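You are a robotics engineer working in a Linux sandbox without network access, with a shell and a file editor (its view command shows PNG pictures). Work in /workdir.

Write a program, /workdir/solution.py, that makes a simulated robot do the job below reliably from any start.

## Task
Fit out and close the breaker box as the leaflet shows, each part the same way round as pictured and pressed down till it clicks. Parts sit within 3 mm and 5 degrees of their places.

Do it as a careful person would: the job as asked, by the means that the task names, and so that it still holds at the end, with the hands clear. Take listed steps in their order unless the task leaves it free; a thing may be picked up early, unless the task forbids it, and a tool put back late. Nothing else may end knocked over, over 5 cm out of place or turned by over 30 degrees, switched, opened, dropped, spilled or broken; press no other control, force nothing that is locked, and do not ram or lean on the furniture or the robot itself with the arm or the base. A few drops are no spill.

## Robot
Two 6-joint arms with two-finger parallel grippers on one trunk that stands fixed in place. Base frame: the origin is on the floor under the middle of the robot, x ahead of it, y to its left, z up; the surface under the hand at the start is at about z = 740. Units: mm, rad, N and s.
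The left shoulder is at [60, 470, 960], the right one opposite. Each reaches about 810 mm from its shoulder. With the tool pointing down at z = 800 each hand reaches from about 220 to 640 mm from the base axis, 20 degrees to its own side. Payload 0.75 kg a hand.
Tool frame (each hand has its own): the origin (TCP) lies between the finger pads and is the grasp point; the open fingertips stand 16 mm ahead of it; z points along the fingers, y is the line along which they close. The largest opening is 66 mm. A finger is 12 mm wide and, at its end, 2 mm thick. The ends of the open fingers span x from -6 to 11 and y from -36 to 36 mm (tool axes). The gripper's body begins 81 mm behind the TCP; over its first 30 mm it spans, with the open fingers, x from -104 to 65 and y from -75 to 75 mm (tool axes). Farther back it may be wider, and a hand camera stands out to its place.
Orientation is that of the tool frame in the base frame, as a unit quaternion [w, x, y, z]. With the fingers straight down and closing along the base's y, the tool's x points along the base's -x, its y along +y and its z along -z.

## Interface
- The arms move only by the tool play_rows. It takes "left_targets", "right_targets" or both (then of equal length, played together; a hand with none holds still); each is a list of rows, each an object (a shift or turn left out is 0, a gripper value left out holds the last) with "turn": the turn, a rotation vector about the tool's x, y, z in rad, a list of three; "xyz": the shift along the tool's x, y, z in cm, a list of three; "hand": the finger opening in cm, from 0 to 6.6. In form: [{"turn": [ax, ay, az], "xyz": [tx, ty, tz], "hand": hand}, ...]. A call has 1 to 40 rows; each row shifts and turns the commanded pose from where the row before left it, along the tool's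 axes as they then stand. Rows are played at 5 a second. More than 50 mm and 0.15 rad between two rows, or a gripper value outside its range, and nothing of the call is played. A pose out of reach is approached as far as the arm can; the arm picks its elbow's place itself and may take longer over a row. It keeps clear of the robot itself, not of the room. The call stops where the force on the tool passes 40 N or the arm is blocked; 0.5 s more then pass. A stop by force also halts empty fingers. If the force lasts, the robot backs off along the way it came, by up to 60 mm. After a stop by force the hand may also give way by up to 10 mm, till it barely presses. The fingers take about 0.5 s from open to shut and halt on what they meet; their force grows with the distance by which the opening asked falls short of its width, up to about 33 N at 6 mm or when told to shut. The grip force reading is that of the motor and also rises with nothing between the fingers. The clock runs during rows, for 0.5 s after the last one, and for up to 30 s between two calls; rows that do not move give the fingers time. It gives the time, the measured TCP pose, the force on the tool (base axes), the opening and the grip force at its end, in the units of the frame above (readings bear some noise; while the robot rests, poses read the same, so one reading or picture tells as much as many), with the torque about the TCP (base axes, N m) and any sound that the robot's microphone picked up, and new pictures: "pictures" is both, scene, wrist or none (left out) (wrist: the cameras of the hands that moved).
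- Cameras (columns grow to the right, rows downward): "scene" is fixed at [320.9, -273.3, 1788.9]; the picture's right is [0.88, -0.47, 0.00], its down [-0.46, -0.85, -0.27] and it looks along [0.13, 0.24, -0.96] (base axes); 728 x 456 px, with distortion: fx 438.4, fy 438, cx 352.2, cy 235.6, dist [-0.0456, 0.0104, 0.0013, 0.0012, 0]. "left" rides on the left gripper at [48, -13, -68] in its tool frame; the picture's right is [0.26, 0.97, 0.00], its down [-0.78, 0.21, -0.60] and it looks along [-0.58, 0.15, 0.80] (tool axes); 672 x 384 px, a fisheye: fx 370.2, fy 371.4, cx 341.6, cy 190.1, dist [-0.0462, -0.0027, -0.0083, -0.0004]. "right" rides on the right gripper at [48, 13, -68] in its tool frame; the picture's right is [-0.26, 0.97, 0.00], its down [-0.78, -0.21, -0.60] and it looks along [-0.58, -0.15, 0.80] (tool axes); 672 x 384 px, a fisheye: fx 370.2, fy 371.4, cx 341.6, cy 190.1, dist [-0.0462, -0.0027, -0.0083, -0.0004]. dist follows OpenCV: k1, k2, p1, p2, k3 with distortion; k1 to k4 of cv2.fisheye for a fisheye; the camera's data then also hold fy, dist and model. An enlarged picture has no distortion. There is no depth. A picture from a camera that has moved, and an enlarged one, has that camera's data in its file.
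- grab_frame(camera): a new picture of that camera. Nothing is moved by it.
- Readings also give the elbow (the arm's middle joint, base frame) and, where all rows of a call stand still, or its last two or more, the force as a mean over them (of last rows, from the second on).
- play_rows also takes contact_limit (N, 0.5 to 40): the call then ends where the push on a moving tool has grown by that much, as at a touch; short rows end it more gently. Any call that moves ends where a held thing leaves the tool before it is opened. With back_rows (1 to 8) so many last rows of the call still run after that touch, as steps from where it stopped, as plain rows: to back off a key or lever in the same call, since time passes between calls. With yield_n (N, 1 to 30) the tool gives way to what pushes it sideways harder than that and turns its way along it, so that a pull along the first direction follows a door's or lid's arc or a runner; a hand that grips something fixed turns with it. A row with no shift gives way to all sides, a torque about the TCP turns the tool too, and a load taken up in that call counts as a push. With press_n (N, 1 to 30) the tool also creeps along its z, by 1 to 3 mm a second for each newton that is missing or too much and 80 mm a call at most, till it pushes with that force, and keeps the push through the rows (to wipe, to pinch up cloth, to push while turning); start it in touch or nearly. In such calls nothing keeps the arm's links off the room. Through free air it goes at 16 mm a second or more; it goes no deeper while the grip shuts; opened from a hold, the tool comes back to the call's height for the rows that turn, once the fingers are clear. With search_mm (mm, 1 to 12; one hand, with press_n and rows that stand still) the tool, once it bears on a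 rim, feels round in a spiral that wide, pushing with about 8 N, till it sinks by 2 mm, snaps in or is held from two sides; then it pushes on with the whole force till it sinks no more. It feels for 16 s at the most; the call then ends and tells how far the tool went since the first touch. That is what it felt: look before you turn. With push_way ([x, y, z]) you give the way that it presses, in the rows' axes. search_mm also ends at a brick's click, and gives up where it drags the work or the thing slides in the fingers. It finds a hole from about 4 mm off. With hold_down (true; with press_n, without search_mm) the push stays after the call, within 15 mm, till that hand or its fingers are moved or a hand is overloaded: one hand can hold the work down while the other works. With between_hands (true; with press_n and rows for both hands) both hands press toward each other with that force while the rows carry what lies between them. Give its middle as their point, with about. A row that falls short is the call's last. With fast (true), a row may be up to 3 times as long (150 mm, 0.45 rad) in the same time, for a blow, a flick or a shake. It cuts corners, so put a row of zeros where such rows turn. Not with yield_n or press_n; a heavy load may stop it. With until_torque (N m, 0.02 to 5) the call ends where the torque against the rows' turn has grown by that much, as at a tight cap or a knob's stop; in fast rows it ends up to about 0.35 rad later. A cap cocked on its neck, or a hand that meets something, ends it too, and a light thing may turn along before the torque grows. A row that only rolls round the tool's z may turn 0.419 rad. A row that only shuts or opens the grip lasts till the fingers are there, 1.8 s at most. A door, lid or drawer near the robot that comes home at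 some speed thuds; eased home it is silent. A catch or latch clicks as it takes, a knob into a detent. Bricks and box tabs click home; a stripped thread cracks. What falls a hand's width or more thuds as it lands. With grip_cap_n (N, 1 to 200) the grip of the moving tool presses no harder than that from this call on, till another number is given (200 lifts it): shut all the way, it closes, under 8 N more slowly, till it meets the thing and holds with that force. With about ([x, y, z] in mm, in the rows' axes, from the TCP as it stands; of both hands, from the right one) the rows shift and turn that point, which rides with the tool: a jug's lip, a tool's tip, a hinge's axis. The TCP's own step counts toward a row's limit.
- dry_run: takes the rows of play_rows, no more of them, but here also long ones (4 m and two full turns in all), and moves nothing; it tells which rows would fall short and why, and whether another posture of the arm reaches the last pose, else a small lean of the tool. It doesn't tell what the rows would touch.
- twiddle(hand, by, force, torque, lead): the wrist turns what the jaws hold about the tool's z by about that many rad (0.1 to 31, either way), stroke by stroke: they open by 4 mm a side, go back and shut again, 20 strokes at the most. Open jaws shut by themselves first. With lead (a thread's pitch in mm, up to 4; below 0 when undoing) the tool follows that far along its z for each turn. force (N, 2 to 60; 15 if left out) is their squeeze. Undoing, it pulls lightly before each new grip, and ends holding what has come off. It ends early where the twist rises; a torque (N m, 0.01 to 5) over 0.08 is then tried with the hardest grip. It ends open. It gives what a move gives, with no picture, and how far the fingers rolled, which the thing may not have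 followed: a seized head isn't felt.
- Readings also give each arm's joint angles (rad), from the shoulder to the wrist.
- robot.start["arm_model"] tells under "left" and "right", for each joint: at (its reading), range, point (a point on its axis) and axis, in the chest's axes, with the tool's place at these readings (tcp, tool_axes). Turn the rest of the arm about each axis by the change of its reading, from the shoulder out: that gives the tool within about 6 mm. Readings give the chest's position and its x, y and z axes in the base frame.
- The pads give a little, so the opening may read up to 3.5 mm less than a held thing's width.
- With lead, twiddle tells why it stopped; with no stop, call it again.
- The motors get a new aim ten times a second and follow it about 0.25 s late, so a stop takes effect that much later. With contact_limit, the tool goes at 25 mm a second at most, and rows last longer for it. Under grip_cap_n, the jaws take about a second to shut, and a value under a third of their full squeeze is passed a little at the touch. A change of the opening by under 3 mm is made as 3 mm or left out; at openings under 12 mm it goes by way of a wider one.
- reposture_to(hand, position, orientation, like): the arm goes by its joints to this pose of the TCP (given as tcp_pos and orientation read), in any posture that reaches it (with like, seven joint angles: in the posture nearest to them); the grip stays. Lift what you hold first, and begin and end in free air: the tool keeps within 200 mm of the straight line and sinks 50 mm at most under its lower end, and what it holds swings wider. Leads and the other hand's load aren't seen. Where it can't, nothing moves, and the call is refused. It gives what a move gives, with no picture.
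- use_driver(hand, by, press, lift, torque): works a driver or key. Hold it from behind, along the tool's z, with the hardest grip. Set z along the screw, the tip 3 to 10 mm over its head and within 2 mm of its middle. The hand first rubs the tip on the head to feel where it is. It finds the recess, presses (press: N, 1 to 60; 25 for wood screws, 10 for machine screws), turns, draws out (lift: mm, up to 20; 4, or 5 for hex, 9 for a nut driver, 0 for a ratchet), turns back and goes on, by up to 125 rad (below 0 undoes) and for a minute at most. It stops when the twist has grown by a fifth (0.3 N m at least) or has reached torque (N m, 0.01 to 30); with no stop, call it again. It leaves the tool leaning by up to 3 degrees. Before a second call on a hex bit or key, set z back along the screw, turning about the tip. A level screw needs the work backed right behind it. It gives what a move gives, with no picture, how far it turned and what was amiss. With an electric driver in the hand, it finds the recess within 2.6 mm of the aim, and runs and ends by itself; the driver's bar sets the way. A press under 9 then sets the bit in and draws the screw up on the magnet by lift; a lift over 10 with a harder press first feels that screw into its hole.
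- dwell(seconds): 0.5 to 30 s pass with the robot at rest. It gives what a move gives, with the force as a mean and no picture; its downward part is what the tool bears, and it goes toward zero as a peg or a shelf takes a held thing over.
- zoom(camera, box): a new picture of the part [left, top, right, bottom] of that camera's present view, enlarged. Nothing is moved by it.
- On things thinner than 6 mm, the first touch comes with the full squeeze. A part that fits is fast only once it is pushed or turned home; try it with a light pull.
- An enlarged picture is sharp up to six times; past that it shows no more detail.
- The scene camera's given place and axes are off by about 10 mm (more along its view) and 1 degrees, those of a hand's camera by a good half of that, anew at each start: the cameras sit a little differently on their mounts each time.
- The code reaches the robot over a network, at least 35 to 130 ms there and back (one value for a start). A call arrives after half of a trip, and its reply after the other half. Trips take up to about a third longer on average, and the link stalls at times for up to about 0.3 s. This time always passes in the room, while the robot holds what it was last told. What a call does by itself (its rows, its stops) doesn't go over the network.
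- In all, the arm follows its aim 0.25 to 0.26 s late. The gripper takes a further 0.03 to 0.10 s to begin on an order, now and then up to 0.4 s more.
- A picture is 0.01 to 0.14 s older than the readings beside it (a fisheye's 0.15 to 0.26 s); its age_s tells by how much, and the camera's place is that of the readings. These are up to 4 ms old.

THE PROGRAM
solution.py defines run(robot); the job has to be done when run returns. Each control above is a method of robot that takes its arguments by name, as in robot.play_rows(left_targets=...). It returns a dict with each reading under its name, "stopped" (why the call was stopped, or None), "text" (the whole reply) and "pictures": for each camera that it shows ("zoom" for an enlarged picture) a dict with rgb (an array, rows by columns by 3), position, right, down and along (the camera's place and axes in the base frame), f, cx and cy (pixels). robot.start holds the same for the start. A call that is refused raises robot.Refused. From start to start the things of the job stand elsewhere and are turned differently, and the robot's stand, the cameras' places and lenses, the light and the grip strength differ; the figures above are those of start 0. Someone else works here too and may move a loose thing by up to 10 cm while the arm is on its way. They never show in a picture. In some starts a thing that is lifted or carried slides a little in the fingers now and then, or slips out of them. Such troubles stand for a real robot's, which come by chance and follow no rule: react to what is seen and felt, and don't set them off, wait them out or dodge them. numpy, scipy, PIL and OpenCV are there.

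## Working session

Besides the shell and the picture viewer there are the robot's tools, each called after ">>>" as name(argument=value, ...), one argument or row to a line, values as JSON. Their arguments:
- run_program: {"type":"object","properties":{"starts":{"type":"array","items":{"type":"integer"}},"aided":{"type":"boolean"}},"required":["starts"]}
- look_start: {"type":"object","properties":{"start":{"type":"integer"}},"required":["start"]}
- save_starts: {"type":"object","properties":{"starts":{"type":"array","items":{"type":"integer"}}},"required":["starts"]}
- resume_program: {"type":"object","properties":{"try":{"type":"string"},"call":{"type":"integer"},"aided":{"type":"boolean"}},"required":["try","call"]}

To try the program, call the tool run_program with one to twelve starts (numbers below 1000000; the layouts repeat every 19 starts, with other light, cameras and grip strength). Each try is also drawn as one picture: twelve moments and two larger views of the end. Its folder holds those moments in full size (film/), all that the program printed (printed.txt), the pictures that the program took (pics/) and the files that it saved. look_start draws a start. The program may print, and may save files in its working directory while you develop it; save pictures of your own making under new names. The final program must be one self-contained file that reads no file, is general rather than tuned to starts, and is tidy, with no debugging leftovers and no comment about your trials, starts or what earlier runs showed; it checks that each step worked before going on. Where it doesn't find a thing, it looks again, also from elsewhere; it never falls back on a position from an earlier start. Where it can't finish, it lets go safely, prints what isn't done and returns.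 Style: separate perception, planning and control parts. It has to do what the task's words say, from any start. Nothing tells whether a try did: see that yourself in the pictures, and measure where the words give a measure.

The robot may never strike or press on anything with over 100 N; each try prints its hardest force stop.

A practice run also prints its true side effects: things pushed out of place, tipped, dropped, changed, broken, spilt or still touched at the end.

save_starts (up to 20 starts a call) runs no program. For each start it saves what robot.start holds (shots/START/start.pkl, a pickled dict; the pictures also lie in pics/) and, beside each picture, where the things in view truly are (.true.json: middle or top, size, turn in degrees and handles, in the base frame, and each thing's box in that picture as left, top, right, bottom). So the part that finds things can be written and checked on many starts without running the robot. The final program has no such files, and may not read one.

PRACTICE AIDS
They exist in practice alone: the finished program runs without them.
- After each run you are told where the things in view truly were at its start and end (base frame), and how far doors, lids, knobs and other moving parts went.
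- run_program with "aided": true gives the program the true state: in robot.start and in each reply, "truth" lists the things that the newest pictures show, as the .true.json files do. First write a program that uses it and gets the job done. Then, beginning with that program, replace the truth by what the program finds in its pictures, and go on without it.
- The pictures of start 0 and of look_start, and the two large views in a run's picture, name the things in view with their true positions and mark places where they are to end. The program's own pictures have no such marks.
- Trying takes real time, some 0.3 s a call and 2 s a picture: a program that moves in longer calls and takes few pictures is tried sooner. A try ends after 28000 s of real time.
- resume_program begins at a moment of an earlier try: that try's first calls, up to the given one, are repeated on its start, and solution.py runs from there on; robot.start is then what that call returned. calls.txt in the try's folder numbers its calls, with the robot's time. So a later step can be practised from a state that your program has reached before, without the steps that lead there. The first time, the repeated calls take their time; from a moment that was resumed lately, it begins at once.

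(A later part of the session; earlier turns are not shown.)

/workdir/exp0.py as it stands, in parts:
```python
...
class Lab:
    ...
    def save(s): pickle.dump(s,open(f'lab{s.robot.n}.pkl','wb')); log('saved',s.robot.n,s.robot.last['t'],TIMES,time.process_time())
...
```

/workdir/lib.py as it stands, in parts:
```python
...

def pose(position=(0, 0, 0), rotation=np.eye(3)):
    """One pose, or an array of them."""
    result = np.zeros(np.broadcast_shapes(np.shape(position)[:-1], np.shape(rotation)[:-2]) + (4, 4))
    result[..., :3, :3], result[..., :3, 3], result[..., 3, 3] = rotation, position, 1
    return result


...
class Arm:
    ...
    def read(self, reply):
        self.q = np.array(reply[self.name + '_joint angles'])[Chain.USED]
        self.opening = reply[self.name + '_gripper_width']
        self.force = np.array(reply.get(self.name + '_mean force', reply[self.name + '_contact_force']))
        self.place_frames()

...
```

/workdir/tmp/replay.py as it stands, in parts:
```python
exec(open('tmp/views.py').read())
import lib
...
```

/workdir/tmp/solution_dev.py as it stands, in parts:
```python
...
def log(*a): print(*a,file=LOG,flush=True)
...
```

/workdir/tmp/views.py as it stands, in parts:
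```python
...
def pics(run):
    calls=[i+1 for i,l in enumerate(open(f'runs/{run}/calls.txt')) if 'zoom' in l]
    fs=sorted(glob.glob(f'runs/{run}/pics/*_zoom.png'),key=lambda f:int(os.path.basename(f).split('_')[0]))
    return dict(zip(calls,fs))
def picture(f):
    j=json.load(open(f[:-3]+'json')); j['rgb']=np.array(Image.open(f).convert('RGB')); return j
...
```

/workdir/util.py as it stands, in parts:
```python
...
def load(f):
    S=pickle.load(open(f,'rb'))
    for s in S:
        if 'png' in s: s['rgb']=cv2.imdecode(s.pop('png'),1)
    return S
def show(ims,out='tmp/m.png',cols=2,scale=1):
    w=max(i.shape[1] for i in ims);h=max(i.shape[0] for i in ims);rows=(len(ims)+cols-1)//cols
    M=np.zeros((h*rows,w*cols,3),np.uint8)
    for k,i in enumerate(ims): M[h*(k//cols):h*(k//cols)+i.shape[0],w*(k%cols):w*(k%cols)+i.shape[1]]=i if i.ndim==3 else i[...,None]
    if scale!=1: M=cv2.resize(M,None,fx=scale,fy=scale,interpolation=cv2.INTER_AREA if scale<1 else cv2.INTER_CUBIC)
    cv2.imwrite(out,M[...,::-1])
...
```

>>> run_program(
  starts=[312,313,314,315,316,317,318,319,320,326],
  aided=false,
)

```text
start 312: the program ran to its end; ended at 1864 s after 1222 calls; force stops 0; side effects: none; picture: runs/065_start312/film.png
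truly, at the start (base frame, mm): neutral bar middle [480.0, -135.0, 763.0], turned -90.0 degrees; earth bar middle [480.0, -230.0, 763.0], turned -90.0 degrees; cable entry middle [393.0, -86.0, 755.0], turned 0.0 degrees; cable entry middle [364.0, -27.0, 750.0], turned -66.0 degrees; red-lever main switch middle [686.0, 355.0, 766.0], turned -38.0 degrees; blue-lever safety switch middle [709.0, 270.0, 764.0], turned 0.0 degrees; orange-lever breaker middle [475.0, 350.0, 783.0], turned -90.0 degrees; black-lever breaker middle [475.0, 450.0, 783.0], turned -90.0 degrees; black-lever breaker middle [475.0, 300.0, 783.0], turned -90.0 degrees; green-lever breaker middle [475.0, 400.0, 783.0], turned -90.0 degrees; green-lever breaker middle [475.0, 250.0, 783.0], turned -90.0 degrees; comb busbar middle [428.0, 70.0, 763.0], turned -90.0 degrees; front cover middle [610.0, -210.0, 778.0], turned -90.0 degrees; blanking plate middle [418.0, -255.0, 754.0], turned -90.0 degrees; blanking plate middle [400.0, -361.0, 749.0], turned 91.0 degrees; breaker box board middle [540.0, 70.0, 748.0], turned -90.0 degrees
truly, at the end (base frame, mm): neutral bar middle [655.0, 117.0, 766.0], turned -90.0 degrees; earth bar middle [655.0, 21.0, 766.0], turned -90.0 degrees; cable entry middle [520.0, 129.0, 763.0], turned 90.0 degrees; cable entry middle [520.0, 9.0, 763.0], turned 90.0 degrees; red-lever main switch middle [597.0, 150.0, 790.0], turned -90.0 degrees; blue-lever safety switch middle [597.0, 114.0, 790.0], turned -90.0 degrees; orange-lever breaker middle [597.0, 87.0, 790.0], turned -90.0 degrees; black-lever breaker middle [597.0, 69.0, 790.0], turned -90.0 degrees; black-lever breaker middle [597.0, 51.0, 790.0], turned -90.0 degrees; green-lever breaker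 middle [597.0, 15.0, 790.0], turned -89.0 degrees; green-lever breaker middle [596.0, 33.0, 789.0], turned -90.0 degrees; comb busbar middle [561.0, 60.0, 799.0], turned -90.0 degrees; front cover middle [597.0, 69.0, 802.0], turned -90.0 degrees; blanking plate middle [597.0, -3.0, 820.0], turned 90.0 degrees; blanking plate middle [597.0, -21.0, 820.0], turned -91.0 degrees; brown carton left bottom flap middle [433.0, -825.0, 748.0], turned to 0.0 degrees (shut 90.0, open 0.0)
truly, parts that move: brown carton left bottom flap turns from 90 (shut) to 0 (open) degrees: 0 at the start, 0 to 0 on the way, 0 at the end
Setback: the cable entry does not go home
Setback: there is no hold on the blanking plate
The breaker box is fitted out and closed.

start 313: the program ran to its end; ended at 2417 s after 1908 calls; force stops 0; side effects: none; picture: runs/065_start313/film.png
truly, at the start (base frame, mm): neutral bar middle [466.0, -137.0, 754.0], turned -16.0 degrees; earth bar middle [480.0, -280.0, 763.0], turned -90.0 degrees; cable entry middle [367.0, -78.0, 747.0], turned 84.0 degrees; cable entry middle [410.0, -253.0, 755.0], turned 151.0 degrees; red-lever main switch middle [689.0, 369.0, 766.0], turned -9.0 degrees; blue-lever safety switch middle [683.0, 236.0, 766.0], turned -12.0 degrees; orange-lever breaker middle [475.0, 300.0, 783.0], turned -90.0 degrees; black-lever breaker middle [475.0, 400.0, 783.0], turned -90.0 degrees; black-lever breaker middle [475.0, 250.0, 783.0], turned -90.0 degrees; green-lever breaker middle [475.0, 350.0, 783.0], turned -90.0 degrees; green-lever breaker middle [475.0, 200.0, 783.0], turned -90.0 degrees; comb busbar middle [428.0, 20.0, 763.0], turned -90.0 degrees; front cover middle [668.0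, -272.0, 778.0], turned -95.0 degrees; blanking plate middle [418.0, -305.0, 754.0], turned -90.0 degrees; blanking plate middle [407.0, -401.0, 751.0], turned -147.0 degrees; blue work t-shirt middle [573.0, 613.0, 788.0], its own corners (two of the hem, then the upper outer ends) [[564.0, 707.0, 747.0], [592.0, 603.0, 746.0], [443.0, 693.0, 756.0], [632.0, 682.0, 745.0]], the middle of its top edge [540.0, 502.0, 748.0], 12% lying open
truly, at the end (base frame, mm): neutral bar middle [654.0, 69.0, 766.0], turned -90.0 degrees; earth bar middle [654.0, -27.0, 766.0], turned -90.0 degrees; cable entry middle [520.0, -39.0, 763.0], turned -90.0 degrees; cable entry middle [520.0, 81.0, 763.0], turned 90.0 degrees; red-lever main switch middle [596.0, 102.0, 790.0], turned -90.0 degrees; blue-lever safety switch middle [596.0, 66.0, 790.0], turned -90.0 degrees; orange-lever breaker middle [479.0, 278.0, 770.0], turned -90.0 degrees; black-lever breaker middle [475.0, 400.0, 783.0], turned -90.0 degrees; black-lever breaker middle [475.0, 228.0, 771.0], turned -90.0 degrees; green-lever breaker middle [475.0, 350.0, 783.0], turned -90.0 degrees; green-lever breaker middle [477.0, 176.0, 768.0], turned -90.0 degrees; comb busbar middle [430.0, -226.0, 754.0], turned 91.0 degrees; front cover middle [668.0, -272.0, 778.0], turned -95.0 degrees; blanking plate middle [418.0, -305.0, 754.0], turned -90.0 degrees; blanking plate middle [407.0, -402.0, 751.0], turned -147.0 degrees; brown carton left bottom flap middle [433.0, -875.0, 748.0], turned to 0.0 degrees (shut 90.0, open 0.0)
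truly, parts that move: brown carton left bottom flap turns from 90 (shut) to 0 (open) degrees: 0 at the start, 0 to 0 on the way, 0 at the end
Setback: the left arm was stopped: stopped in row 6 (left hand): the held thing left the tool; the commanded pose is now the measured one
Setback: the left arm was stopped: stopped in row 6 (left hand): the held thing left the tool; the commanded pose is now the measured one
Setback: the left arm was stopped: stopped in row 4 (left hand): the held thing left the tool; the commanded pose is now the measured one
Setback: the orange breaker is not where it was
Setback: no orange breaker is to be seen
Setback: no orange breaker is to be seen
Setback: the green breaker is not where it was
Setback: the orange breaker had to be pushed free
Setback: the orange breaker is not where it was
Setback: the orange breaker is not where it was
Setback: the orange breaker is not where it was
Setback: the orange breaker is not where it was
Setback: the orange breaker is not where it was
Setback: no orange breaker is to be seen
Giving up: too many setbacks.
Not done: fitting the orange breaker, fitting the black breaker, fitting the black breaker, fitting the green breaker, fitting the green breaker, fitting the busbar, fitting the cover, fitting the blanking plate, fitting the blanking plate

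start 314: the program ran to its end; ended at 1348 s after 866 calls; force stops 1, the hardest at 40 N; side effects: none; picture: runs/065_start314/film.png
truly, at the start (base frame, mm): neutral bar middle [430.0, -185.0, 763.0], turned -90.0 degrees; earth bar middle [430.0, -280.0, 763.0], turned -90.0 degrees; cable entry middle [368.0, -165.0, 757.0], turned -90.0 degrees; cable entry middle [368.0, -230.0, 757.0], turned -90.0 degrees; red-lever main switch middle [627.0, 381.0, 766.0], turned 55.0 degrees; blue-lever safety switch middle [571.0, 207.0, 786.0], turned 21.0 degrees; orange-lever breaker middle [425.0, 300.0, 783.0], turned -90.0 degrees; black-lever breaker middle [425.0, 400.0, 783.0], turned -90.0 degrees; black-lever breaker middle [425.0, 250.0, 783.0], turned -90.0 degrees; green-lever breaker middle [425.0, 350.0, 783.0], turned -90.0 degrees; green-lever breaker middle [425.0, 200.0, 783.0], turned -90.0 degrees; comb busbar middle [379.0, 20.0, 763.0], turned -90.0 degrees; front cover middle [560.0, -260.0, 778.0], turned -90.0 degrees; blanking plate middle [368.0, -305.0, 754.0], turned -90.0 degrees; blanking plate middle [348.0, -384.0, 754.0], turned -105.0 degrees; breaker box board middle [490.0, 20.0, 748.0], turned -90.0 degrees
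truly, at the end (base frame, mm): neutral bar middle [604.0, 67.0, 766.0], turned -90.0 degrees; earth bar middle [604.0, -29.0, 766.0], turned -90.0 degrees; cable entry middle [470.0, 79.0, 763.0], turned -90.0 degrees; cable entry middle [470.0, -41.0, 763.0], turned 91.0 degrees; red-lever main switch middle [546.0, 100.0, 790.0], turned -90.0 degrees; blue-lever safety switch middle [546.0, 64.0, 790.0], turned -90.0 degrees; orange-lever breaker middle [546.0, 37.0, 790.0], turned -90.0 degrees; black-lever breaker middle [546.0, 1.0, 790.0], turned -90.0 degrees; black-lever breaker middle [546.0, 19.0, 790.0], turned -90.0 degrees; green-lever breaker middle [546.0, -17.0, 790.0], turned -90.0 degrees; green-lever breaker middle [546.0, -35.0, 790.0], turned -90.0 degrees; comb busbar middle [511.0, 10.0, 799.0], turned -90.0 degrees; front cover middle [546.0, 19.0, 802.0], turned -90.0 degrees; blanking plate middle [546.0, -53.0, 820.0], turned 90.0 degrees; blanking plate middle [546.0, -71.0, 820.0], turned 90.0 degrees; brown carton left bottom flap middle [383.0, -875.0, 748.0], turned to 0.0 degrees (shut 90.0, open 0.0)
truly, parts that move: brown carton left bottom flap turns from 90 (shut) to 0 (open) degrees: 0 at the start, 0 to 0 on the way, 0 at the end
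The breaker box is fitted out and closed.

start 315: the program ran to its end; ended at 1899 s after 1214 calls; force stops 1, the hardest at 40 N; side effects: none; picture: runs/065_start315/film.png
truly, at the start (base frame, mm): neutral bar middle [480.0, -185.0, 763.0], turned -90.0 degrees; earth bar middle [472.0, -238.0, 754.0], turned -177.0 degrees; cable entry middle [401.0, -36.0, 755.0], turned -86.0 degrees; cable entry middle [409.0, -153.0, 755.0], turned 166.0 degrees; red-lever main switch middle [615.0, 365.0, 783.0], turned -90.0 degrees; blue-lever safety switch middle [701.0, 363.0, 766.0], turned -6.0 degrees; orange-lever breaker middle [475.0, 300.0, 783.0], turned -90.0 degrees; black-lever breaker middle [475.0, 400.0, 783.0], turned -90.0 degrees; black-lever breaker middle [475.0, 250.0, 783.0], turned -90.0 degrees; green-lever breaker middle [475.0, 350.0, 783.0], turned -90.0 degrees; green-lever breaker middle [475.0, 200.0, 783.0], turned -90.0 degrees; comb busbar middle [428.0, 20.0, 763.0], turned -90.0 degrees; front cover middle [610.0, -260.0, 778.0], turned -90.0 degrees; blanking plate middle [418.0, -305.0, 754.0], turned -90.0 degrees; blanking plate middle [440.0, -372.0, 754.0], turned -9.0 degrees; breaker box board middle [540.0, 20.0, 748.0], turned -90.0 degrees
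truly, at the end (base frame, mm): neutral bar middle [654.0, 67.0, 766.0], turned -91.0 degrees; earth bar middle [654.0, -29.0, 766.0], turned 91.0 degrees; cable entry middle [520.0, -41.0, 763.0], turned 90.0 degrees; cable entry middle [520.0, 79.0, 763.0], turned 90.0 degrees; red-lever main switch middle [596.0, 100.0, 790.0], turned -90.0 degrees; blue-lever safety switch middle [596.0, 64.0, 789.0], turned -90.0 degrees; orange-lever breaker middle [596.0, 37.0, 790.0], turned -91.0 degrees; black-lever breaker middle [596.0, 1.0, 790.0], turned -91.0 degrees; black-lever breaker middle [596.0, 19.0, 790.0], turned -91.0 degrees; green-lever breaker middle [596.0, -35.0, 790.0], turned -91.0 degrees; green-lever breaker middle [596.0, -17.0, 790.0], turned -90.0 degrees; comb busbar middle [561.0, 10.0, 799.0], turned -90.0 degrees; front cover middle [596.0, 19.0, 802.0], turned -90.0 degrees; blanking plate middle [596.0, -71.0, 820.0], turned 90.0 degrees; blanking plate middle [596.0, -53.0, 820.0], turned -90.0 degrees; brown carton left bottom flap middle [433.0, -875.0, 748.0], turned to 0.0 degrees (shut 90.0, open 0.0)
truly, parts that move: brown carton left bottom flap turns from 90 (shut) to 0 (open) degrees: 0 at the start, 0 to 0 on the way, 0 at the end
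Setback: the left arm was stopped: stopped in row 5 (left hand): the held thing left the tool; the commanded pose is now the measured one
The breaker box is fitted out and closed.

start 316: the program ran to its end; ended at 2130 s after 1373 calls; force stops 1, the hardest at 40 N; side effects: none; picture: runs/065_start316/film.png
truly, at the start (base frame, mm): neutral bar middle [480.0, -235.0, 763.0], turned -90.0 degrees; earth bar middle [480.0, -330.0, 763.0], turned -90.0 degrees; cable entry middle [475.0, -77.0, 755.0], turned -164.0 degrees; cable entry middle [366.0, -152.0, 747.0], turned 88.0 degrees; red-lever main switch middle [698.0, 287.0, 766.0], turned 0.0 degrees; blue-lever safety switch middle [701.0, 197.0, 766.0], turned 0.0 degrees; orange-lever breaker middle [475.0, 250.0, 783.0], turned -90.0 degrees; black-lever breaker middle [475.0, 350.0, 783.0], turned -90.0 degrees; black-lever breaker middle [475.0, 200.0, 783.0], turned -90.0 degrees; green-lever breaker middle [475.0, 300.0, 783.0], turned -90.0 degrees; green-lever breaker middle [475.0, 150.0, 783.0], turned -90.0 degrees; comb busbar middle [428.0, -30.0, 763.0], turned -90.0 degrees; front cover middle [610.0, -310.0, 778.0], turned -90.0 degrees; blanking plate middle [418.0, -355.0, 754.0], turned -90.0 degrees; blanking plate middle [395.0, -453.0, 751.0], turned -6.0 degrees; breaker box board middle [540.0, -30.0, 748.0], turned -90.0 degrees
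truly, at the end (base frame, mm): neutral bar middle [654.0, 19.0, 766.0], turned -90.0 degrees; earth bar middle [654.0, -77.0, 766.0], turned -90.0 degrees; cable entry middle [519.0, -89.0, 763.0], turned -90.0 degrees; cable entry middle [519.0, 31.0, 763.0], turned -90.0 degrees; red-lever main switch middle [596.0, 52.0, 790.0], turned -90.0 degrees; blue-lever safety switch middle [596.0, 16.0, 790.0], turned -90.0 degrees; orange-lever breaker middle [596.0, -11.0, 790.0], turned -90.0 degrees; black-lever breaker middle [596.0, -47.0, 790.0], turned -91.0 degrees; black-lever breaker middle [596.0, -29.0, 790.0], turned -91.0 degrees; green-lever breaker middle [596.0, -65.0, 789.0], turned -91.0 degrees; green-lever breaker middle [596.0, -83.0, 790.0], turned -90.0 degrees; comb busbar middle [560.0, -38.0, 799.0], turned -90.0 degrees; front cover middle [596.0, -29.0, 802.0], turned -90.0 degrees; blanking plate middle [596.0, -101.0, 820.0], turned 90.0 degrees; blanking plate middle [596.0, -119.0, 820.0], turned -90.0 degrees; brown carton left bottom flap middle [433.0, -925.0, 748.0], turned to 0.0 degrees (shut 90.0, open 0.0)
truly, parts that move: brown carton left bottom flap turns from 90 (shut) to 0 (open) degrees: 0 at the start, 0 to 0 on the way, 0 at the end
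Setback: the main switch had to be pushed free
The breaker box is fitted out and closed.

start 317: the program ran to its end; ended at 1444 s after 953 calls; force stops 1, the hardest at 40 N; side effects: none; picture: runs/065_start317/film.png
truly, at the start (base frame, mm): neutral bar middle [430.0, -135.0, 763.0], turned -90.0 degrees; earth bar middle [427.0, -201.0, 754.0], turned -173.0 degrees; cable entry middle [368.0, -115.0, 757.0], turned -90.0 degrees; cable entry middle [310.0, -255.0, 747.0], turned 110.0 degrees; red-lever main switch middle [663.0, 376.0, 764.0], turned 0.0 degrees; blue-lever safety switch middle [676.0, 190.0, 762.0], turned 6.0 degrees; orange-lever breaker middle [425.0, 350.0, 783.0], turned -90.0 degrees; black-lever breaker middle [425.0, 450.0, 783.0], turned -90.0 degrees; black-lever breaker middle [425.0, 300.0, 783.0], turned -90.0 degrees; green-lever breaker middle [425.0, 400.0, 783.0], turned -90.0 degrees; green-lever breaker middle [425.0, 250.0, 783.0], turned -90.0 degrees; comb busbar middle [322.0, -129.0, 747.0], turned -89.0 degrees; front cover middle [560.0, -210.0, 778.0], turned -90.0 degrees; blanking plate middle [368.0, -255.0, 754.0], turned -90.0 degrees; blanking plate middle [368.0, -305.0, 754.0], turned -90.0 degrees; breaker box board middle [490.0, 70.0, 748.0], turned -90.0 degrees
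truly, at the end (base frame, mm): neutral bar middle [604.0, 117.0, 766.0], turned -90.0 degrees; earth bar middle [604.0, 21.0, 766.0], turned 90.0 degrees; cable entry middle [470.0, 129.0, 763.0], turned -90.0 degrees; cable entry middle [470.0, 9.0, 763.0], turned 90.0 degrees; red-lever main switch middle [546.0, 150.0, 790.0], turned -90.0 degrees; blue-lever safety switch middle [546.0, 114.0, 790.0], turned -90.0 degrees; orange-lever breaker middle [546.0, 87.0, 790.0], turned -90.0 degrees; black-lever breaker middle [546.0, 51.0, 790.0], turned -89.0 degrees; black-lever breaker middle [546.0, 69.0, 789.0], turned -90.0 degrees; green-lever breaker middle [546.0, 15.0, 790.0], turned -90.0 degrees; green-lever breaker middle [546.0, 33.0, 790.0], turned -90.0 degrees; comb busbar middle [511.0, 60.0, 799.0], turned -90.0 degrees; front cover middle [546.0, 69.0, 802.0], turned -90.0 degrees; blanking plate middle [546.0, -3.0, 820.0], turned 90.0 degrees; blanking plate middle [546.0, -21.0, 820.0], turned 90.0 degrees; brown carton left bottom flap middle [383.0, -825.0, 748.0], turned to 0.0 degrees (shut 90.0, open 0.0)
truly, parts that move: brown carton left bottom flap turns from 90 (shut) to 0 (open) degrees: 0 at the start, 0 to 0 on the way, 0 at the end
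The breaker box is fitted out and closed.

start 318: the program ran to its end; ended at 1624 s after 1100 calls; force stops 0; side effects: none; picture: runs/065_start318/film.png
truly, at the start (base frame, mm): neutral bar middle [380.0, -235.0, 763.0], turned -90.0 degrees; earth bar middle [328.0, -182.0, 754.0], turned -9.0 degrees; cable entry middle [282.0, -81.0, 755.0], turned -51.0 degrees; cable entry middle [318.0, -280.0, 757.0], turned -90.0 degrees; red-lever main switch middle [578.0, 316.0, 766.0], turned 21.0 degrees; blue-lever safety switch middle [588.0, 162.0, 766.0], turned 7.0 degrees; orange-lever breaker middle [375.0, 250.0, 783.0], turned -90.0 degrees; black-lever breaker middle [375.0, 350.0, 783.0], turned -90.0 degrees; black-lever breaker middle [375.0, 200.0, 783.0], turned -90.0 degrees; green-lever breaker middle [375.0, 300.0, 783.0], turned -90.0 degrees; green-lever breaker middle [375.0, 150.0, 783.0], turned -90.0 degrees; comb busbar middle [328.0, -30.0, 763.0], turned -90.0 degrees; front cover middle [510.0, -310.0, 778.0], turned -90.0 degrees; blanking plate middle [318.0, -355.0, 754.0], turned -90.0 degrees; blanking plate middle [343.0, -425.0, 754.0], turned 134.0 degrees; breaker box board middle [440.0, -30.0, 748.0], turned -90.0 degrees
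truly, at the end (base frame, mm): neutral bar middle [554.0, 19.0, 766.0], turned -90.0 degrees; earth bar middle [554.0, -77.0, 766.0], turned 90.0 degrees; cable entry middle [419.0, -89.0, 763.0], turned 90.0 degrees; cable entry middle [420.0, 31.0, 763.0], turned 90.0 degrees; red-lever main switch middle [496.0, 52.0, 790.0], turned -90.0 degrees; blue-lever safety switch middle [496.0, 16.0, 790.0], turned -90.0 degrees; orange-lever breaker middle [496.0, -11.0, 790.0], turned -90.0 degrees; black-lever breaker middle [496.0, -47.0, 790.0], turned -91.0 degrees; black-lever breaker middle [496.0, -29.0, 789.0], turned -91.0 degrees; green-lever breaker middle [496.0, -83.0, 790.0], turned -91.0 degrees; green-lever breaker middle [496.0, -65.0, 790.0], turned -91.0 degrees; comb busbar middle [460.0, -38.0, 799.0], turned -91.0 degrees; front cover middle [496.0, -29.0, 802.0], turned -90.0 degrees; blanking plate middle [496.0, -119.0, 820.0], turned 90.0 degrees; blanking plate middle [496.0, -101.0, 820.0], turned 90.0 degrees; red tape gun middle [454.0, -731.0, 769.0], turned 10.0 degrees
Setback: the right arm was stopped: stopped in row 6 (right hand): the held thing left the tool; the commanded pose is now the measured one
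Setback: the right arm was stopped: stopped in row 5 (right hand): the held thing left the tool; the commanded pose is now the measured one
The breaker box is fitted out and closed.

start 319: the program ran to its end; ended at 1393 s after 892 calls; force stops 1, the hardest at 40 N; side effects: none; picture: runs/065_start319/film.png
truly, at the start (base frame, mm): neutral bar middle [430.0, -185.0, 763.0], turned -90.0 degrees; earth bar middle [395.0, -244.0, 754.0], turned 7.0 degrees; cable entry middle [368.0, -165.0, 757.0], turned -90.0 degrees; cable entry middle [319.0, -247.0, 752.0], turned 39.0 degrees; red-lever main switch middle [658.0, 354.0, 764.0], turned 0.0 degrees; blue-lever safety switch middle [565.0, 235.0, 783.0], turned -90.0 degrees; orange-lever breaker middle [425.0, 300.0, 783.0], turned -90.0 degrees; black-lever breaker middle [425.0, 400.0, 783.0], turned -90.0 degrees; black-lever breaker middle [425.0, 250.0, 783.0], turned -90.0 degrees; green-lever breaker middle [425.0, 350.0, 783.0], turned -90.0 degrees; green-lever breaker middle [425.0, 200.0, 783.0], turned -90.0 degrees; comb busbar middle [378.0, 20.0, 763.0], turned -90.0 degrees; front cover middle [560.0, -260.0, 778.0], turned -90.0 degrees; blanking plate middle [368.0, -305.0, 754.0], turned -90.0 degrees; blanking plate middle [319.0, -402.0, 746.0], turned 8.0 degrees; breaker box board middle [490.0, 20.0, 748.0], turned -90.0 degrees
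truly, at the end (base frame, mm): earth bar middle [604.0, -28.0, 766.0], turned 90.0 degrees; cable entry middle [469.0, 80.0, 763.0], turned -90.0 degrees; cable entry middle [469.0, -40.0, 763.0], turned -91.0 degrees; red-lever main switch middle [546.0, 101.0, 789.0], turned -89.0 degrees; blue-lever safety switch middle [546.0, 65.0, 790.0], turned -90.0 degrees; orange-lever breaker middle [546.0, 38.0, 790.0], turned -90.0 degrees; black-lever breaker middle [546.0, 2.0, 790.0], turned -90.0 degrees; black-lever breaker middle [546.0, 20.0, 790.0], turned -90.0 degrees; green-lever breaker middle [546.0, -34.0, 790.0], turned -90.0 degrees; green-lever breaker middle [546.0, -16.0, 790.0], turned -89.0 degrees; comb busbar middle [510.0, 11.0, 799.0], turned -90.0 degrees; front cover middle [546.0, 20.0, 802.0], turned -90.0 degrees; blanking plate middle [546.0, -70.0, 820.0], turned 90.0 degrees; blanking plate middle [546.0, -52.0, 820.0], turned -90.0 degrees; brown carton left bottom flap middle [383.0, -875.0, 748.0], turned to 0.0 degrees (shut 90.0, open 0.0); brown carton front bottom flap middle [379.0, -910.0, 742.0], turned to 0.0 degrees (shut 90.0, open 0.0)
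truly, parts that move: brown carton left bottom flap turns from 90 (shut) to 0 (open) degrees: 0 at the start, 0 to 0 on the way, 0 at the end; brown carton front bottom flap turns from 90 (shut) to 0 (open) degrees: 0 at the start, 0 to 0 on the way, 0 at the end
The breaker box is fitted out and closed.

start 320: the program ran to its end; ended at 3530 s after 2694 calls; force stops 1, the hardest at 40 N; side effects: none; picture: runs/065_start320/film.png
truly, at the start (base frame, mm): neutral bar middle [530.0, -135.0, 763.0], turned -90.0 degrees; earth bar middle [530.0, -230.0, 763.0], turned -90.0 degrees; cable entry middle [438.0, -98.0, 755.0], turned -36.0 degrees; cable entry middle [468.0, -180.0, 757.0], turned -90.0 degrees; red-lever main switch middle [738.0, 381.0, 766.0], turned -4.0 degrees; blue-lever safety switch middle [738.0, 293.0, 766.0], turned 12.0 degrees; orange-lever breaker middle [525.0, 350.0, 783.0], turned -90.0 degrees; black-lever breaker middle [525.0, 450.0, 783.0], turned -90.0 degrees; black-lever breaker middle [525.0, 300.0, 783.0], turned -90.0 degrees; green-lever breaker middle [525.0, 400.0, 783.0], turned -90.0 degrees; green-lever breaker middle [525.0, 250.0, 783.0], turned -90.0 degrees; comb busbar middle [478.0, 70.0, 763.0], turned -90.0 degrees; front cover middle [660.0, -210.0, 778.0], turned -90.0 degrees; blanking plate middle [468.0, -255.0, 754.0], turned -90.0 degrees; blanking plate middle [488.0, -343.0, 753.0], turned -65.0 degrees; breaker box board middle [590.0, 70.0, 748.0], turned -90.0 degrees
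truly, at the end (base frame, mm): cable entry middle [570.0, 9.0, 763.0], turned 90.0 degrees; cable entry middle [570.0, 129.0, 763.0], turned -90.0 degrees; red-lever main switch middle [647.0, 150.0, 789.0], turned -89.0 degrees; blue-lever safety switch middle [647.0, 114.0, 790.0], turned -90.0 degrees; orange-lever breaker middle [647.0, 87.0, 789.0], turned -90.0 degrees; black-lever breaker middle [647.0, 51.0, 790.0], turned -91.0 degrees; black-lever breaker middle [647.0, 69.0, 789.0], turned -90.0 degrees; green-lever breaker middle [647.0, 15.0, 790.0], turned -90.0 degrees; green-lever breaker middle [647.0, 33.0, 790.0], turned -91.0 degrees; comb busbar middle [611.0, 60.0, 799.0], turned -89.0 degrees; front cover middle [647.0, 69.0, 802.0], turned -90.0 degrees; blanking plate middle [647.0, -3.0, 820.0], turned -90.0 degrees; blanking plate middle [671.0, -15.0, 763.0], turned 93.0 degrees; brown carton left bottom flap middle [483.0, -825.0, 748.0], turned to 0.0 degrees (shut 90.0, open 0.0); brown carton front bottom flap middle [479.0, -860.0, 742.0], turned to 0.0 degrees (shut 90.0, open 0.0)
truly, parts that move: brown carton left bottom flap turns from 90 (shut) to 0 (open) degrees: 0 at the start, 0 to 0 on the way, 0 at the end; brown carton front bottom flap turns from 90 (shut) to 0 (open) degrees: 0 at the start, 0 to 0 on the way, 0 at the end
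Setback: the blanking plate does not click
Setback: the fingers did not take hold as planned
Setback: the fingers did not take hold as planned
Setback: the blanking plate does not go home
Setback: no blanking plate is to be seen
Setback: no blanking plate is to be seen
Setback: the blanking plate had to be pushed free
Setback: the fingers did not take hold as planned
Setback: no blanking plate is to be seen
Setback: no blanking plate is to be seen
Setback: the blanking plate had to be pushed free
Setback: no blanking plate is to be seen
Setback: no blanking plate is to be seen
Setback: no blanking plate is to be seen
Setback: the blanking plate had to be pushed free
Setback: the blanking plate had to be pushed free
Giving up: too many setbacks.
Not done: fitting the blanking plate

start 326: the program ran to its end; ended at 1679 s after 1209 calls; force stops 0; side effects: none; picture: runs/065_start326/film.png
truly, at the start (base frame, mm): neutral bar middle [321.0, -77.0, 750.0], turned -88.0 degrees; earth bar middle [430.0, -330.0, 763.0], turned -90.0 degrees; cable entry middle [368.0, -215.0, 757.0], turned -90.0 degrees; cable entry middle [424.0, -183.0, 755.0], turned 176.0 degrees; red-lever main switch middle [660.0, 320.0, 764.0], turned 0.0 degrees; blue-lever safety switch middle [667.0, 135.0, 763.0], turned 0.0 degrees; orange-lever breaker middle [425.0, 250.0, 783.0], turned -90.0 degrees; black-lever breaker middle [425.0, 350.0, 783.0], turned -90.0 degrees; black-lever breaker middle [425.0, 200.0, 783.0], turned -90.0 degrees; green-lever breaker middle [425.0, 300.0, 783.0], turned -90.0 degrees; green-lever breaker middle [425.0, 150.0, 783.0], turned -90.0 degrees; comb busbar middle [378.0, -30.0, 763.0], turned -90.0 degrees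; front cover middle [560.0, -310.0, 778.0], turned -90.0 degrees; blanking plate middle [368.0, -355.0, 754.0], turned -90.0 degrees; blanking plate middle [428.0, -417.0, 754.0], turned -123.0 degrees; breaker box board middle [490.0, -30.0, 748.0], turned -90.0 degrees
truly, at the end (base frame, mm): neutral bar middle [604.0, 18.0, 766.0], turned 90.0 degrees; earth bar middle [604.0, -78.0, 766.0], turned 90.0 degrees; cable entry middle [469.0, 30.0, 763.0], turned -91.0 degrees; cable entry middle [469.0, -90.0, 763.0], turned 91.0 degrees; red-lever main switch middle [546.0, 51.0, 790.0], turned -89.0 degrees; blue-lever safety switch middle [546.0, 15.0, 790.0], turned -90.0 degrees; orange-lever breaker middle [546.0, -12.0, 790.0], turned -90.0 degrees; black-lever breaker middle [546.0, -30.0, 790.0], turned -90.0 degrees; black-lever breaker middle [546.0, -48.0, 790.0], turned -90.0 degrees; green-lever breaker middle [546.0, -84.0, 790.0], turned -90.0 degrees; green-lever breaker middle [546.0, -66.0, 790.0], turned -90.0 degrees; comb busbar middle [510.0, -39.0, 799.0], turned -89.0 degrees; front cover middle [546.0, -30.0, 802.0], turned -90.0 degrees; blanking plate middle [546.0, -120.0, 820.0], turned 90.0 degrees; blanking plate middle [546.0, -102.0, 820.0], turned 90.0 degrees; brown carton left bottom flap middle [383.0, -925.0, 748.0], turned to 0.0 degrees (shut 90.0, open 0.0)
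truly, parts that move: brown carton left bottom flap turns from 90 (shut) to 0 (open) degrees: 0 at the start, 0 to 0 on the way, 0 at the end
The breaker box is fitted out and closed.
```

```bash
cd /workdir; cat > tmp/seq.py <<'E'
exec(open('tmp/views.py').read())
run=sys.argv[1]; a,b=int(sys.argv[2]),int(sys.argv[3]); P=pics(run); ks=[k for k in sorted(P) if a<=k<=b]
out=[];prev=None
for k in ks:
    c=json.load(open(P[k][:-3]+'json')); s=c['position'][2]>1500
    out.append(f"{k}:S{round(c['f']/100)}" if s and not (prev==k-1 and ps) else ('.' if c['f']<2000 else ':') if s else f"{k}:h({c['position'][0]:.0f},{c['position'][1]:.0f})"); prev=k; ps=s
print(' '.join(out).replace(' .','.').replace(' :',':'))
E
python3 - 065_start313 380 1000 < tmp/seq.py; echo; python3 - 065_start320 1050 1500 < tmp/seq.py; ls runs/065_start313/film
```

```text
384:h(445,-428) 389:h(402,-255) 402:h(411,-231) 410:h(412,-231) 416:h(526,-48) 437:S10. 443:h(464,-144) 454:h(461,-144) 459:h(378,55) 474:h(432,126) 482:h(433,129) 486:h(506,319) 503:h(336,43) 512:h(334,43) 517:h(400,-224) 535:h(502,104) 552:h(400,104) 553:S18 559:h(572,291) 575:S19...::...::.. 592:h(573,296) 600:h(575,297) 606:h(549,76) 617:S10. 626:h(462,-276) 636:h(463,-277) 641:h(528,-30) 654:S10. 663:h(628,352) 675:S19...::...:.. 691:h(633,352) 699:h(634,354) 704:h(573,240) 716:h(550,406) 726:h(551,405) 731:h(520,279) 743:h(518,352) 751:h(518,353) 755:h(420,84) 761:h(421,86) 775:S10. 781:h(582,268) 790:h(582,267) 795:h(515,390) 807:h(494,244) 815:h(493,244) 819:h(565,286) 828:h(553,290) 839:h(549,287) 844:h(570,331) 856:h(572,216) 864:h(574,218) 869:h(476,138) 875:h(477,142) 889:S10. 895:h(464,379) 903:h(464,380) 910:S19...::...::::::::::::::::::.....::...:::::::::::::::::: 967:h(530,356) 968:S30::::::::::: 982:h(485,221) 983:S31:::::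 991:h(423,130) 992:S31: 996:h(364,69) 997:S30:::

1051:S5. 1059:h(610,-258) 1069:h(609,-260) 1076:h(498,21) 1092:h(444,108) 1108:S5. 1117:h(464,-340) 1126:h(463,-358) 1133:h(561,-38) 1150:h(477,-47) 1162:h(468,-46) 1178:h(497,74) 1201:h(476,-47) 1213:h(466,-45) 1229:h(492,81) 1250:h(542,101) 1269:h(482,97) 1294:S14........:.. 1310:h(545,-36) 1324:S14......... 1336:h(538,400) 1337:S25: 1341:h(507,264) 1344:h(457,166) 1347:h(414,111) 1348:S25 1351:h(416,353) 1352:S25: 1358:h(518,-292) 1359:S26: 1363:h(466,-182) 1364:S26::: 1370:h(411,-105) 1371:S26::: 1377:h(353,-50) 1378:S26: 1382:h(413,-216) 1383:S26:. 1389:h(439,-36) 1404:S14......... 1416:h(539,400) 1417:S25: 1421:h(506,267) 1422:S25: 1426:h(456,167) 1429:h(416,110) 1430:S25: 1434:h(414,353) 1435:S25: 1441:h(516,-291) 1442:S26: 1446:h(466,-180) 1447:S26::: 1453:h(410,-105) 1454:S26::: 1460:h(353,-48) 1461:S26::::: 1469:h(416,-215) 1470:S26:. 1476:h(452,-349) 1484:h(452,-348) 1490:h(516,-90)
00_0s.png
01_78s.png
02_151s.png
03_219s.png
04_354s.png
05_554s.png
06_851s.png
07_1108s.png
08_1364s.png
09_1598s.png
10_1968s.png
11_2417s.png
```

View /workdir/runs/065_start313/film.png

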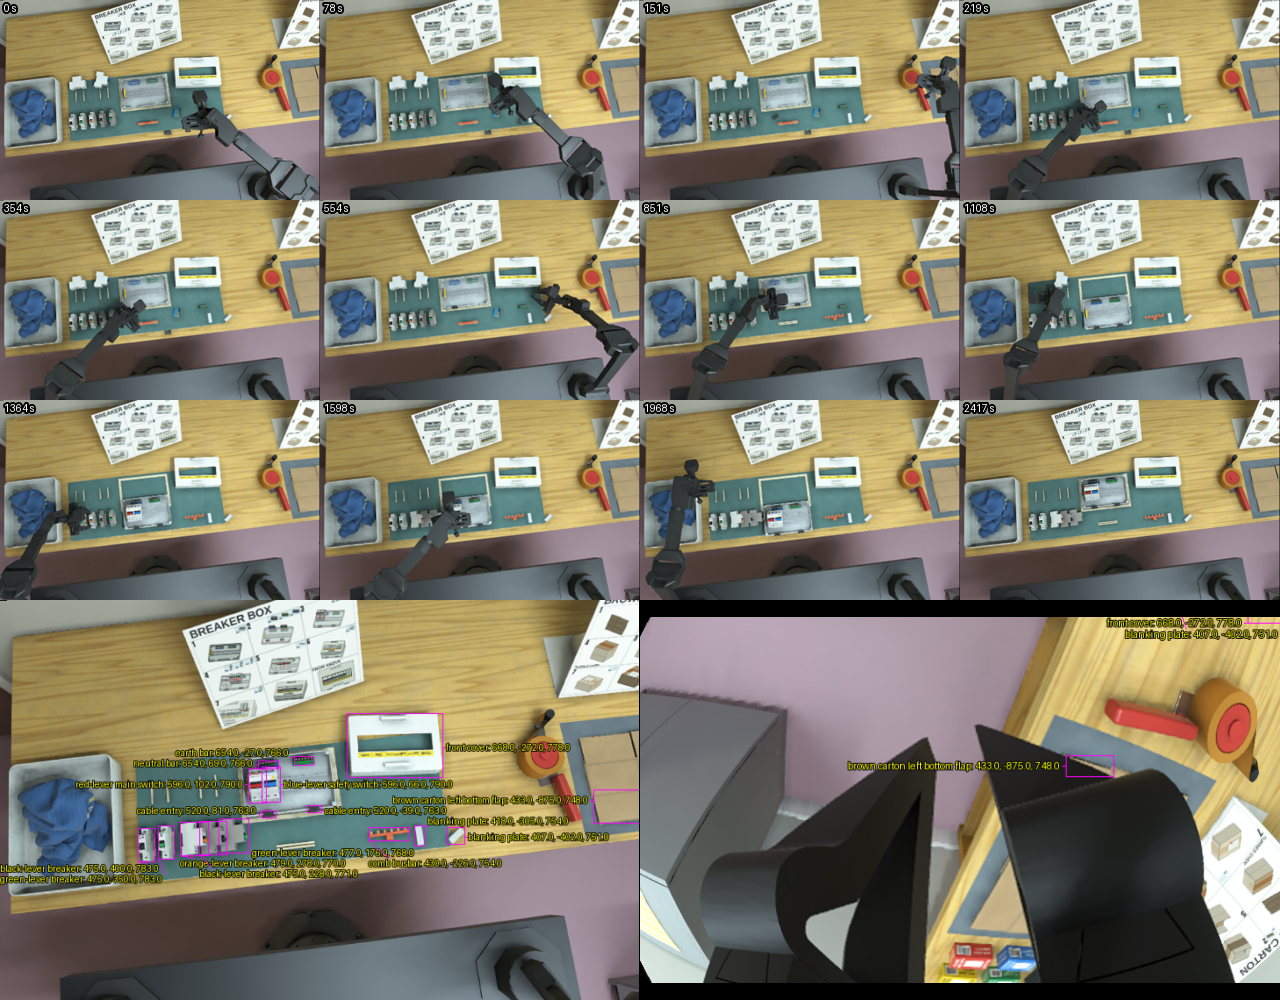

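```bash
cd /workdir && cat > tmp/pp.py <<'E'
exec(open('tmp/views.py').read())
from util import show
P=pics(sys.argv[1]); ims=[]
for k in sys.argv[4:]:
    p=picture(P[int(k)]); im=np.ascontiguousarray(p['rgb'][::-1,::-1] if p['position'][2]<1500 else p['rgb']); im=cv2.resize(im,(672,int(672*im.shape[0]/im.shape[1]))); im=np.vstack([im,np.zeros((672-im.shape[0],672,3),np.uint8)])
    cv2.putText(im,k,(5,30),0,1,(255,0,255),2); ims.append(im)
show(ims,cols=int(sys.argv[2]),scale=float(sys.argv[3]))
E
python3 - 065_start320 3 0.7 1117 1126 1133 1150 1162 1201 < tmp/pp.py; sed -n 1126,1150p runs/065_start320/calls.txt | tr '\n' ';'; grep -n "PLATE" src/b_models.py src/g_plan.py | cut -c1-200
```

```text
1126 1648.5 s zoom;1127 1657.3 s play_rows;1128 1661.3 s play_rows;1129 1662.1 s reposture_to;1130 1662.8 s play_rows;1131 1663.6 s play_rows;1132 1664.4 s play_rows;1133 1664.4 s zoom;1134 1665.7 s play_rows;1135 1666.4 s play_rows;1136 1667.2 s play_rows;1137 1668.0 s play_rows;1138 1668.7 s play_rows;1139 1669.7 s play_rows;1140 1670.6 s play_rows;1141 1671.6 s play_rows;1142 1672.6 s play_rows;1143 1673.6 s play_rows;1144 1675.6 s play_rows;1145 1676.6 s play_rows;1146 1678.0 s play_rows;1147 1685.6 s play_rows;1148 1686.4 s reposture_to;1149 1687.2 s play_rows;1150 1687.2 s zoom;src/b_models.py:287:PLATE = Shape('blanking plate', plate_solids(), WHITE,
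src/b_models.py:299:           + [(BUSBAR, (-35, -9, 35)), (COVER, (0, 0, 24)), (PLATE, (0, -72, 66)), (PLATE, (0, -90, 66))])
src/b_models.py:301:                 BUSBAR, NEUTRAL_BAR, EARTH_BAR, ENTRY, PLATE]
src/b_models.py:306:            COVER: (0, 0, 15), PLATE: (0, -4, 6)}
src/b_models.py:308:               COVER: [(-36, 0, 45), (36, 0, 45), (-36, 70, 45), (-36, -70, 45)], PLATE: [(0, 0, 12), (8, 0, 12)]}
src/b_models.py:310:FIRST_PUSHES = {COVER: 10, PLATE: 26}
src/b_models.py:315:PLATE_BIASES = np.array([(0, 0.4, 0), (-0.5, 0.8, 0), (0.5, 0, 0), (-1, 0.4, 0)])
```

View /workdir/tmp/m.png

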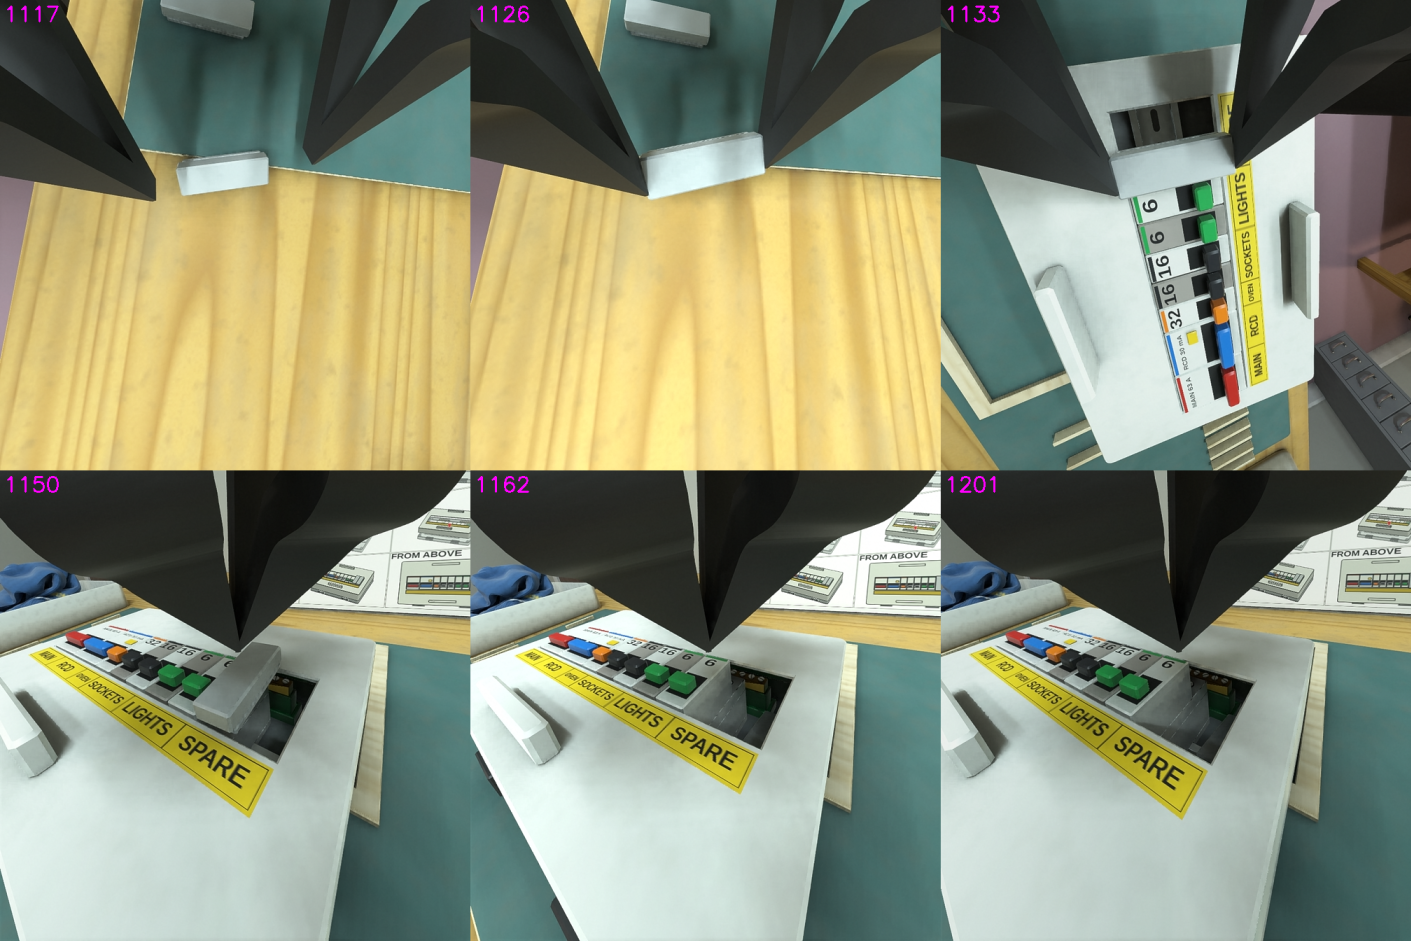

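```bash
cd /workdir && python3 - <<'E'
import glob,re
n=0
for f in sorted(glob.glob('runs/0[3-6]*/log.txt')):
    secs=open(f).read().split('=====')
    for i,s in enumerate(secs):
        if 'blanking plate' in s.split('\n')[0]:
            n+=1
            if 'pop' in s:
                L=s.split('\n'); ev=[]
                for j,l in enumerate(L):
                    if 'heard' in l: ev.append(l.split()[1]+':'+'+'.join(re.findall('snap|pop|thud',l))+'@'+' '.join(L[j+1].split()[1:2]+L[j+1].split()[-1:]))
                    if 'SETBACK' in l: ev.append(l[:50])
                print(f.split('/')[1],'first' if 'cover' in secs[i-1].split('\n')[0] else 'second',ev[:9])
print(n)
E
sed -n '/    def press(/,/    def haul/p;/    def read(/,/    def /p' src/h_arm.py; sed -n '/^def plate_solids/,/^$/p' src/b_models.py; python3 - <<'E'
import os; os.chdir('/workdir')
exec(open('tmp/views.py').read())
P=pics('065_start320'); im=picture(P[1150])['rgb'][::-1,::-1][200:480,200:520]; im2=picture(P[1133])['rgb'][::-1,::-1][80:360,180:500]
Image.fromarray(np.hstack([cv2.resize(np.ascontiguousarray(i),None,fx=2,fy=2,interpolation=cv2.INTER_CUBIC) for i in (im2,im)])).save('tmp/m.png')
E
```

```text
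044_start178 first ['701:snap+pop@press 48.80', '702:snap@press 48.80']
228
    def read(self, reply):
        self.q = np.array(reply[self.name + '_joint angles'])[Chain.USED]
        self.opening = reply[self.name + '_gripper_width']
        self.force = np.array(reply.get(self.name + '_mean force', reply[self.name + '_contact_force']))
        self.place_frames()

    def heed(self, reply):
    def press(self, goal, point, hardest, clicks):
        """Presses down harder and harder till the count of clicks has passed the given one, or something gives way."""
        for force in np.linspace(10, hardest, round((hardest - 10) / 4) + 1):
            if self.clicks > clicks or self.miss(goal, point)[2] < -self.DEEPEST:
                break
            q = self.step_to(shifted(goal, self.miss(goal, point)[2] * Z), point)
            q[1] = max(q[1], self.q[1]) + 0.002
            try:
                self.follow([q], push=(-force * Z, point), still=1)
            except Stopped:
                break
            trace('  press', force, self.miss(goal, point), self.force, self.opening)
        self.relax()

    def haul(self, goals):
def plate_solids():
    return [box(24.8, 8.8, (3, 11.8), WHITE), box(22.4, 8.4, (0, 3), WHITE)]
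```

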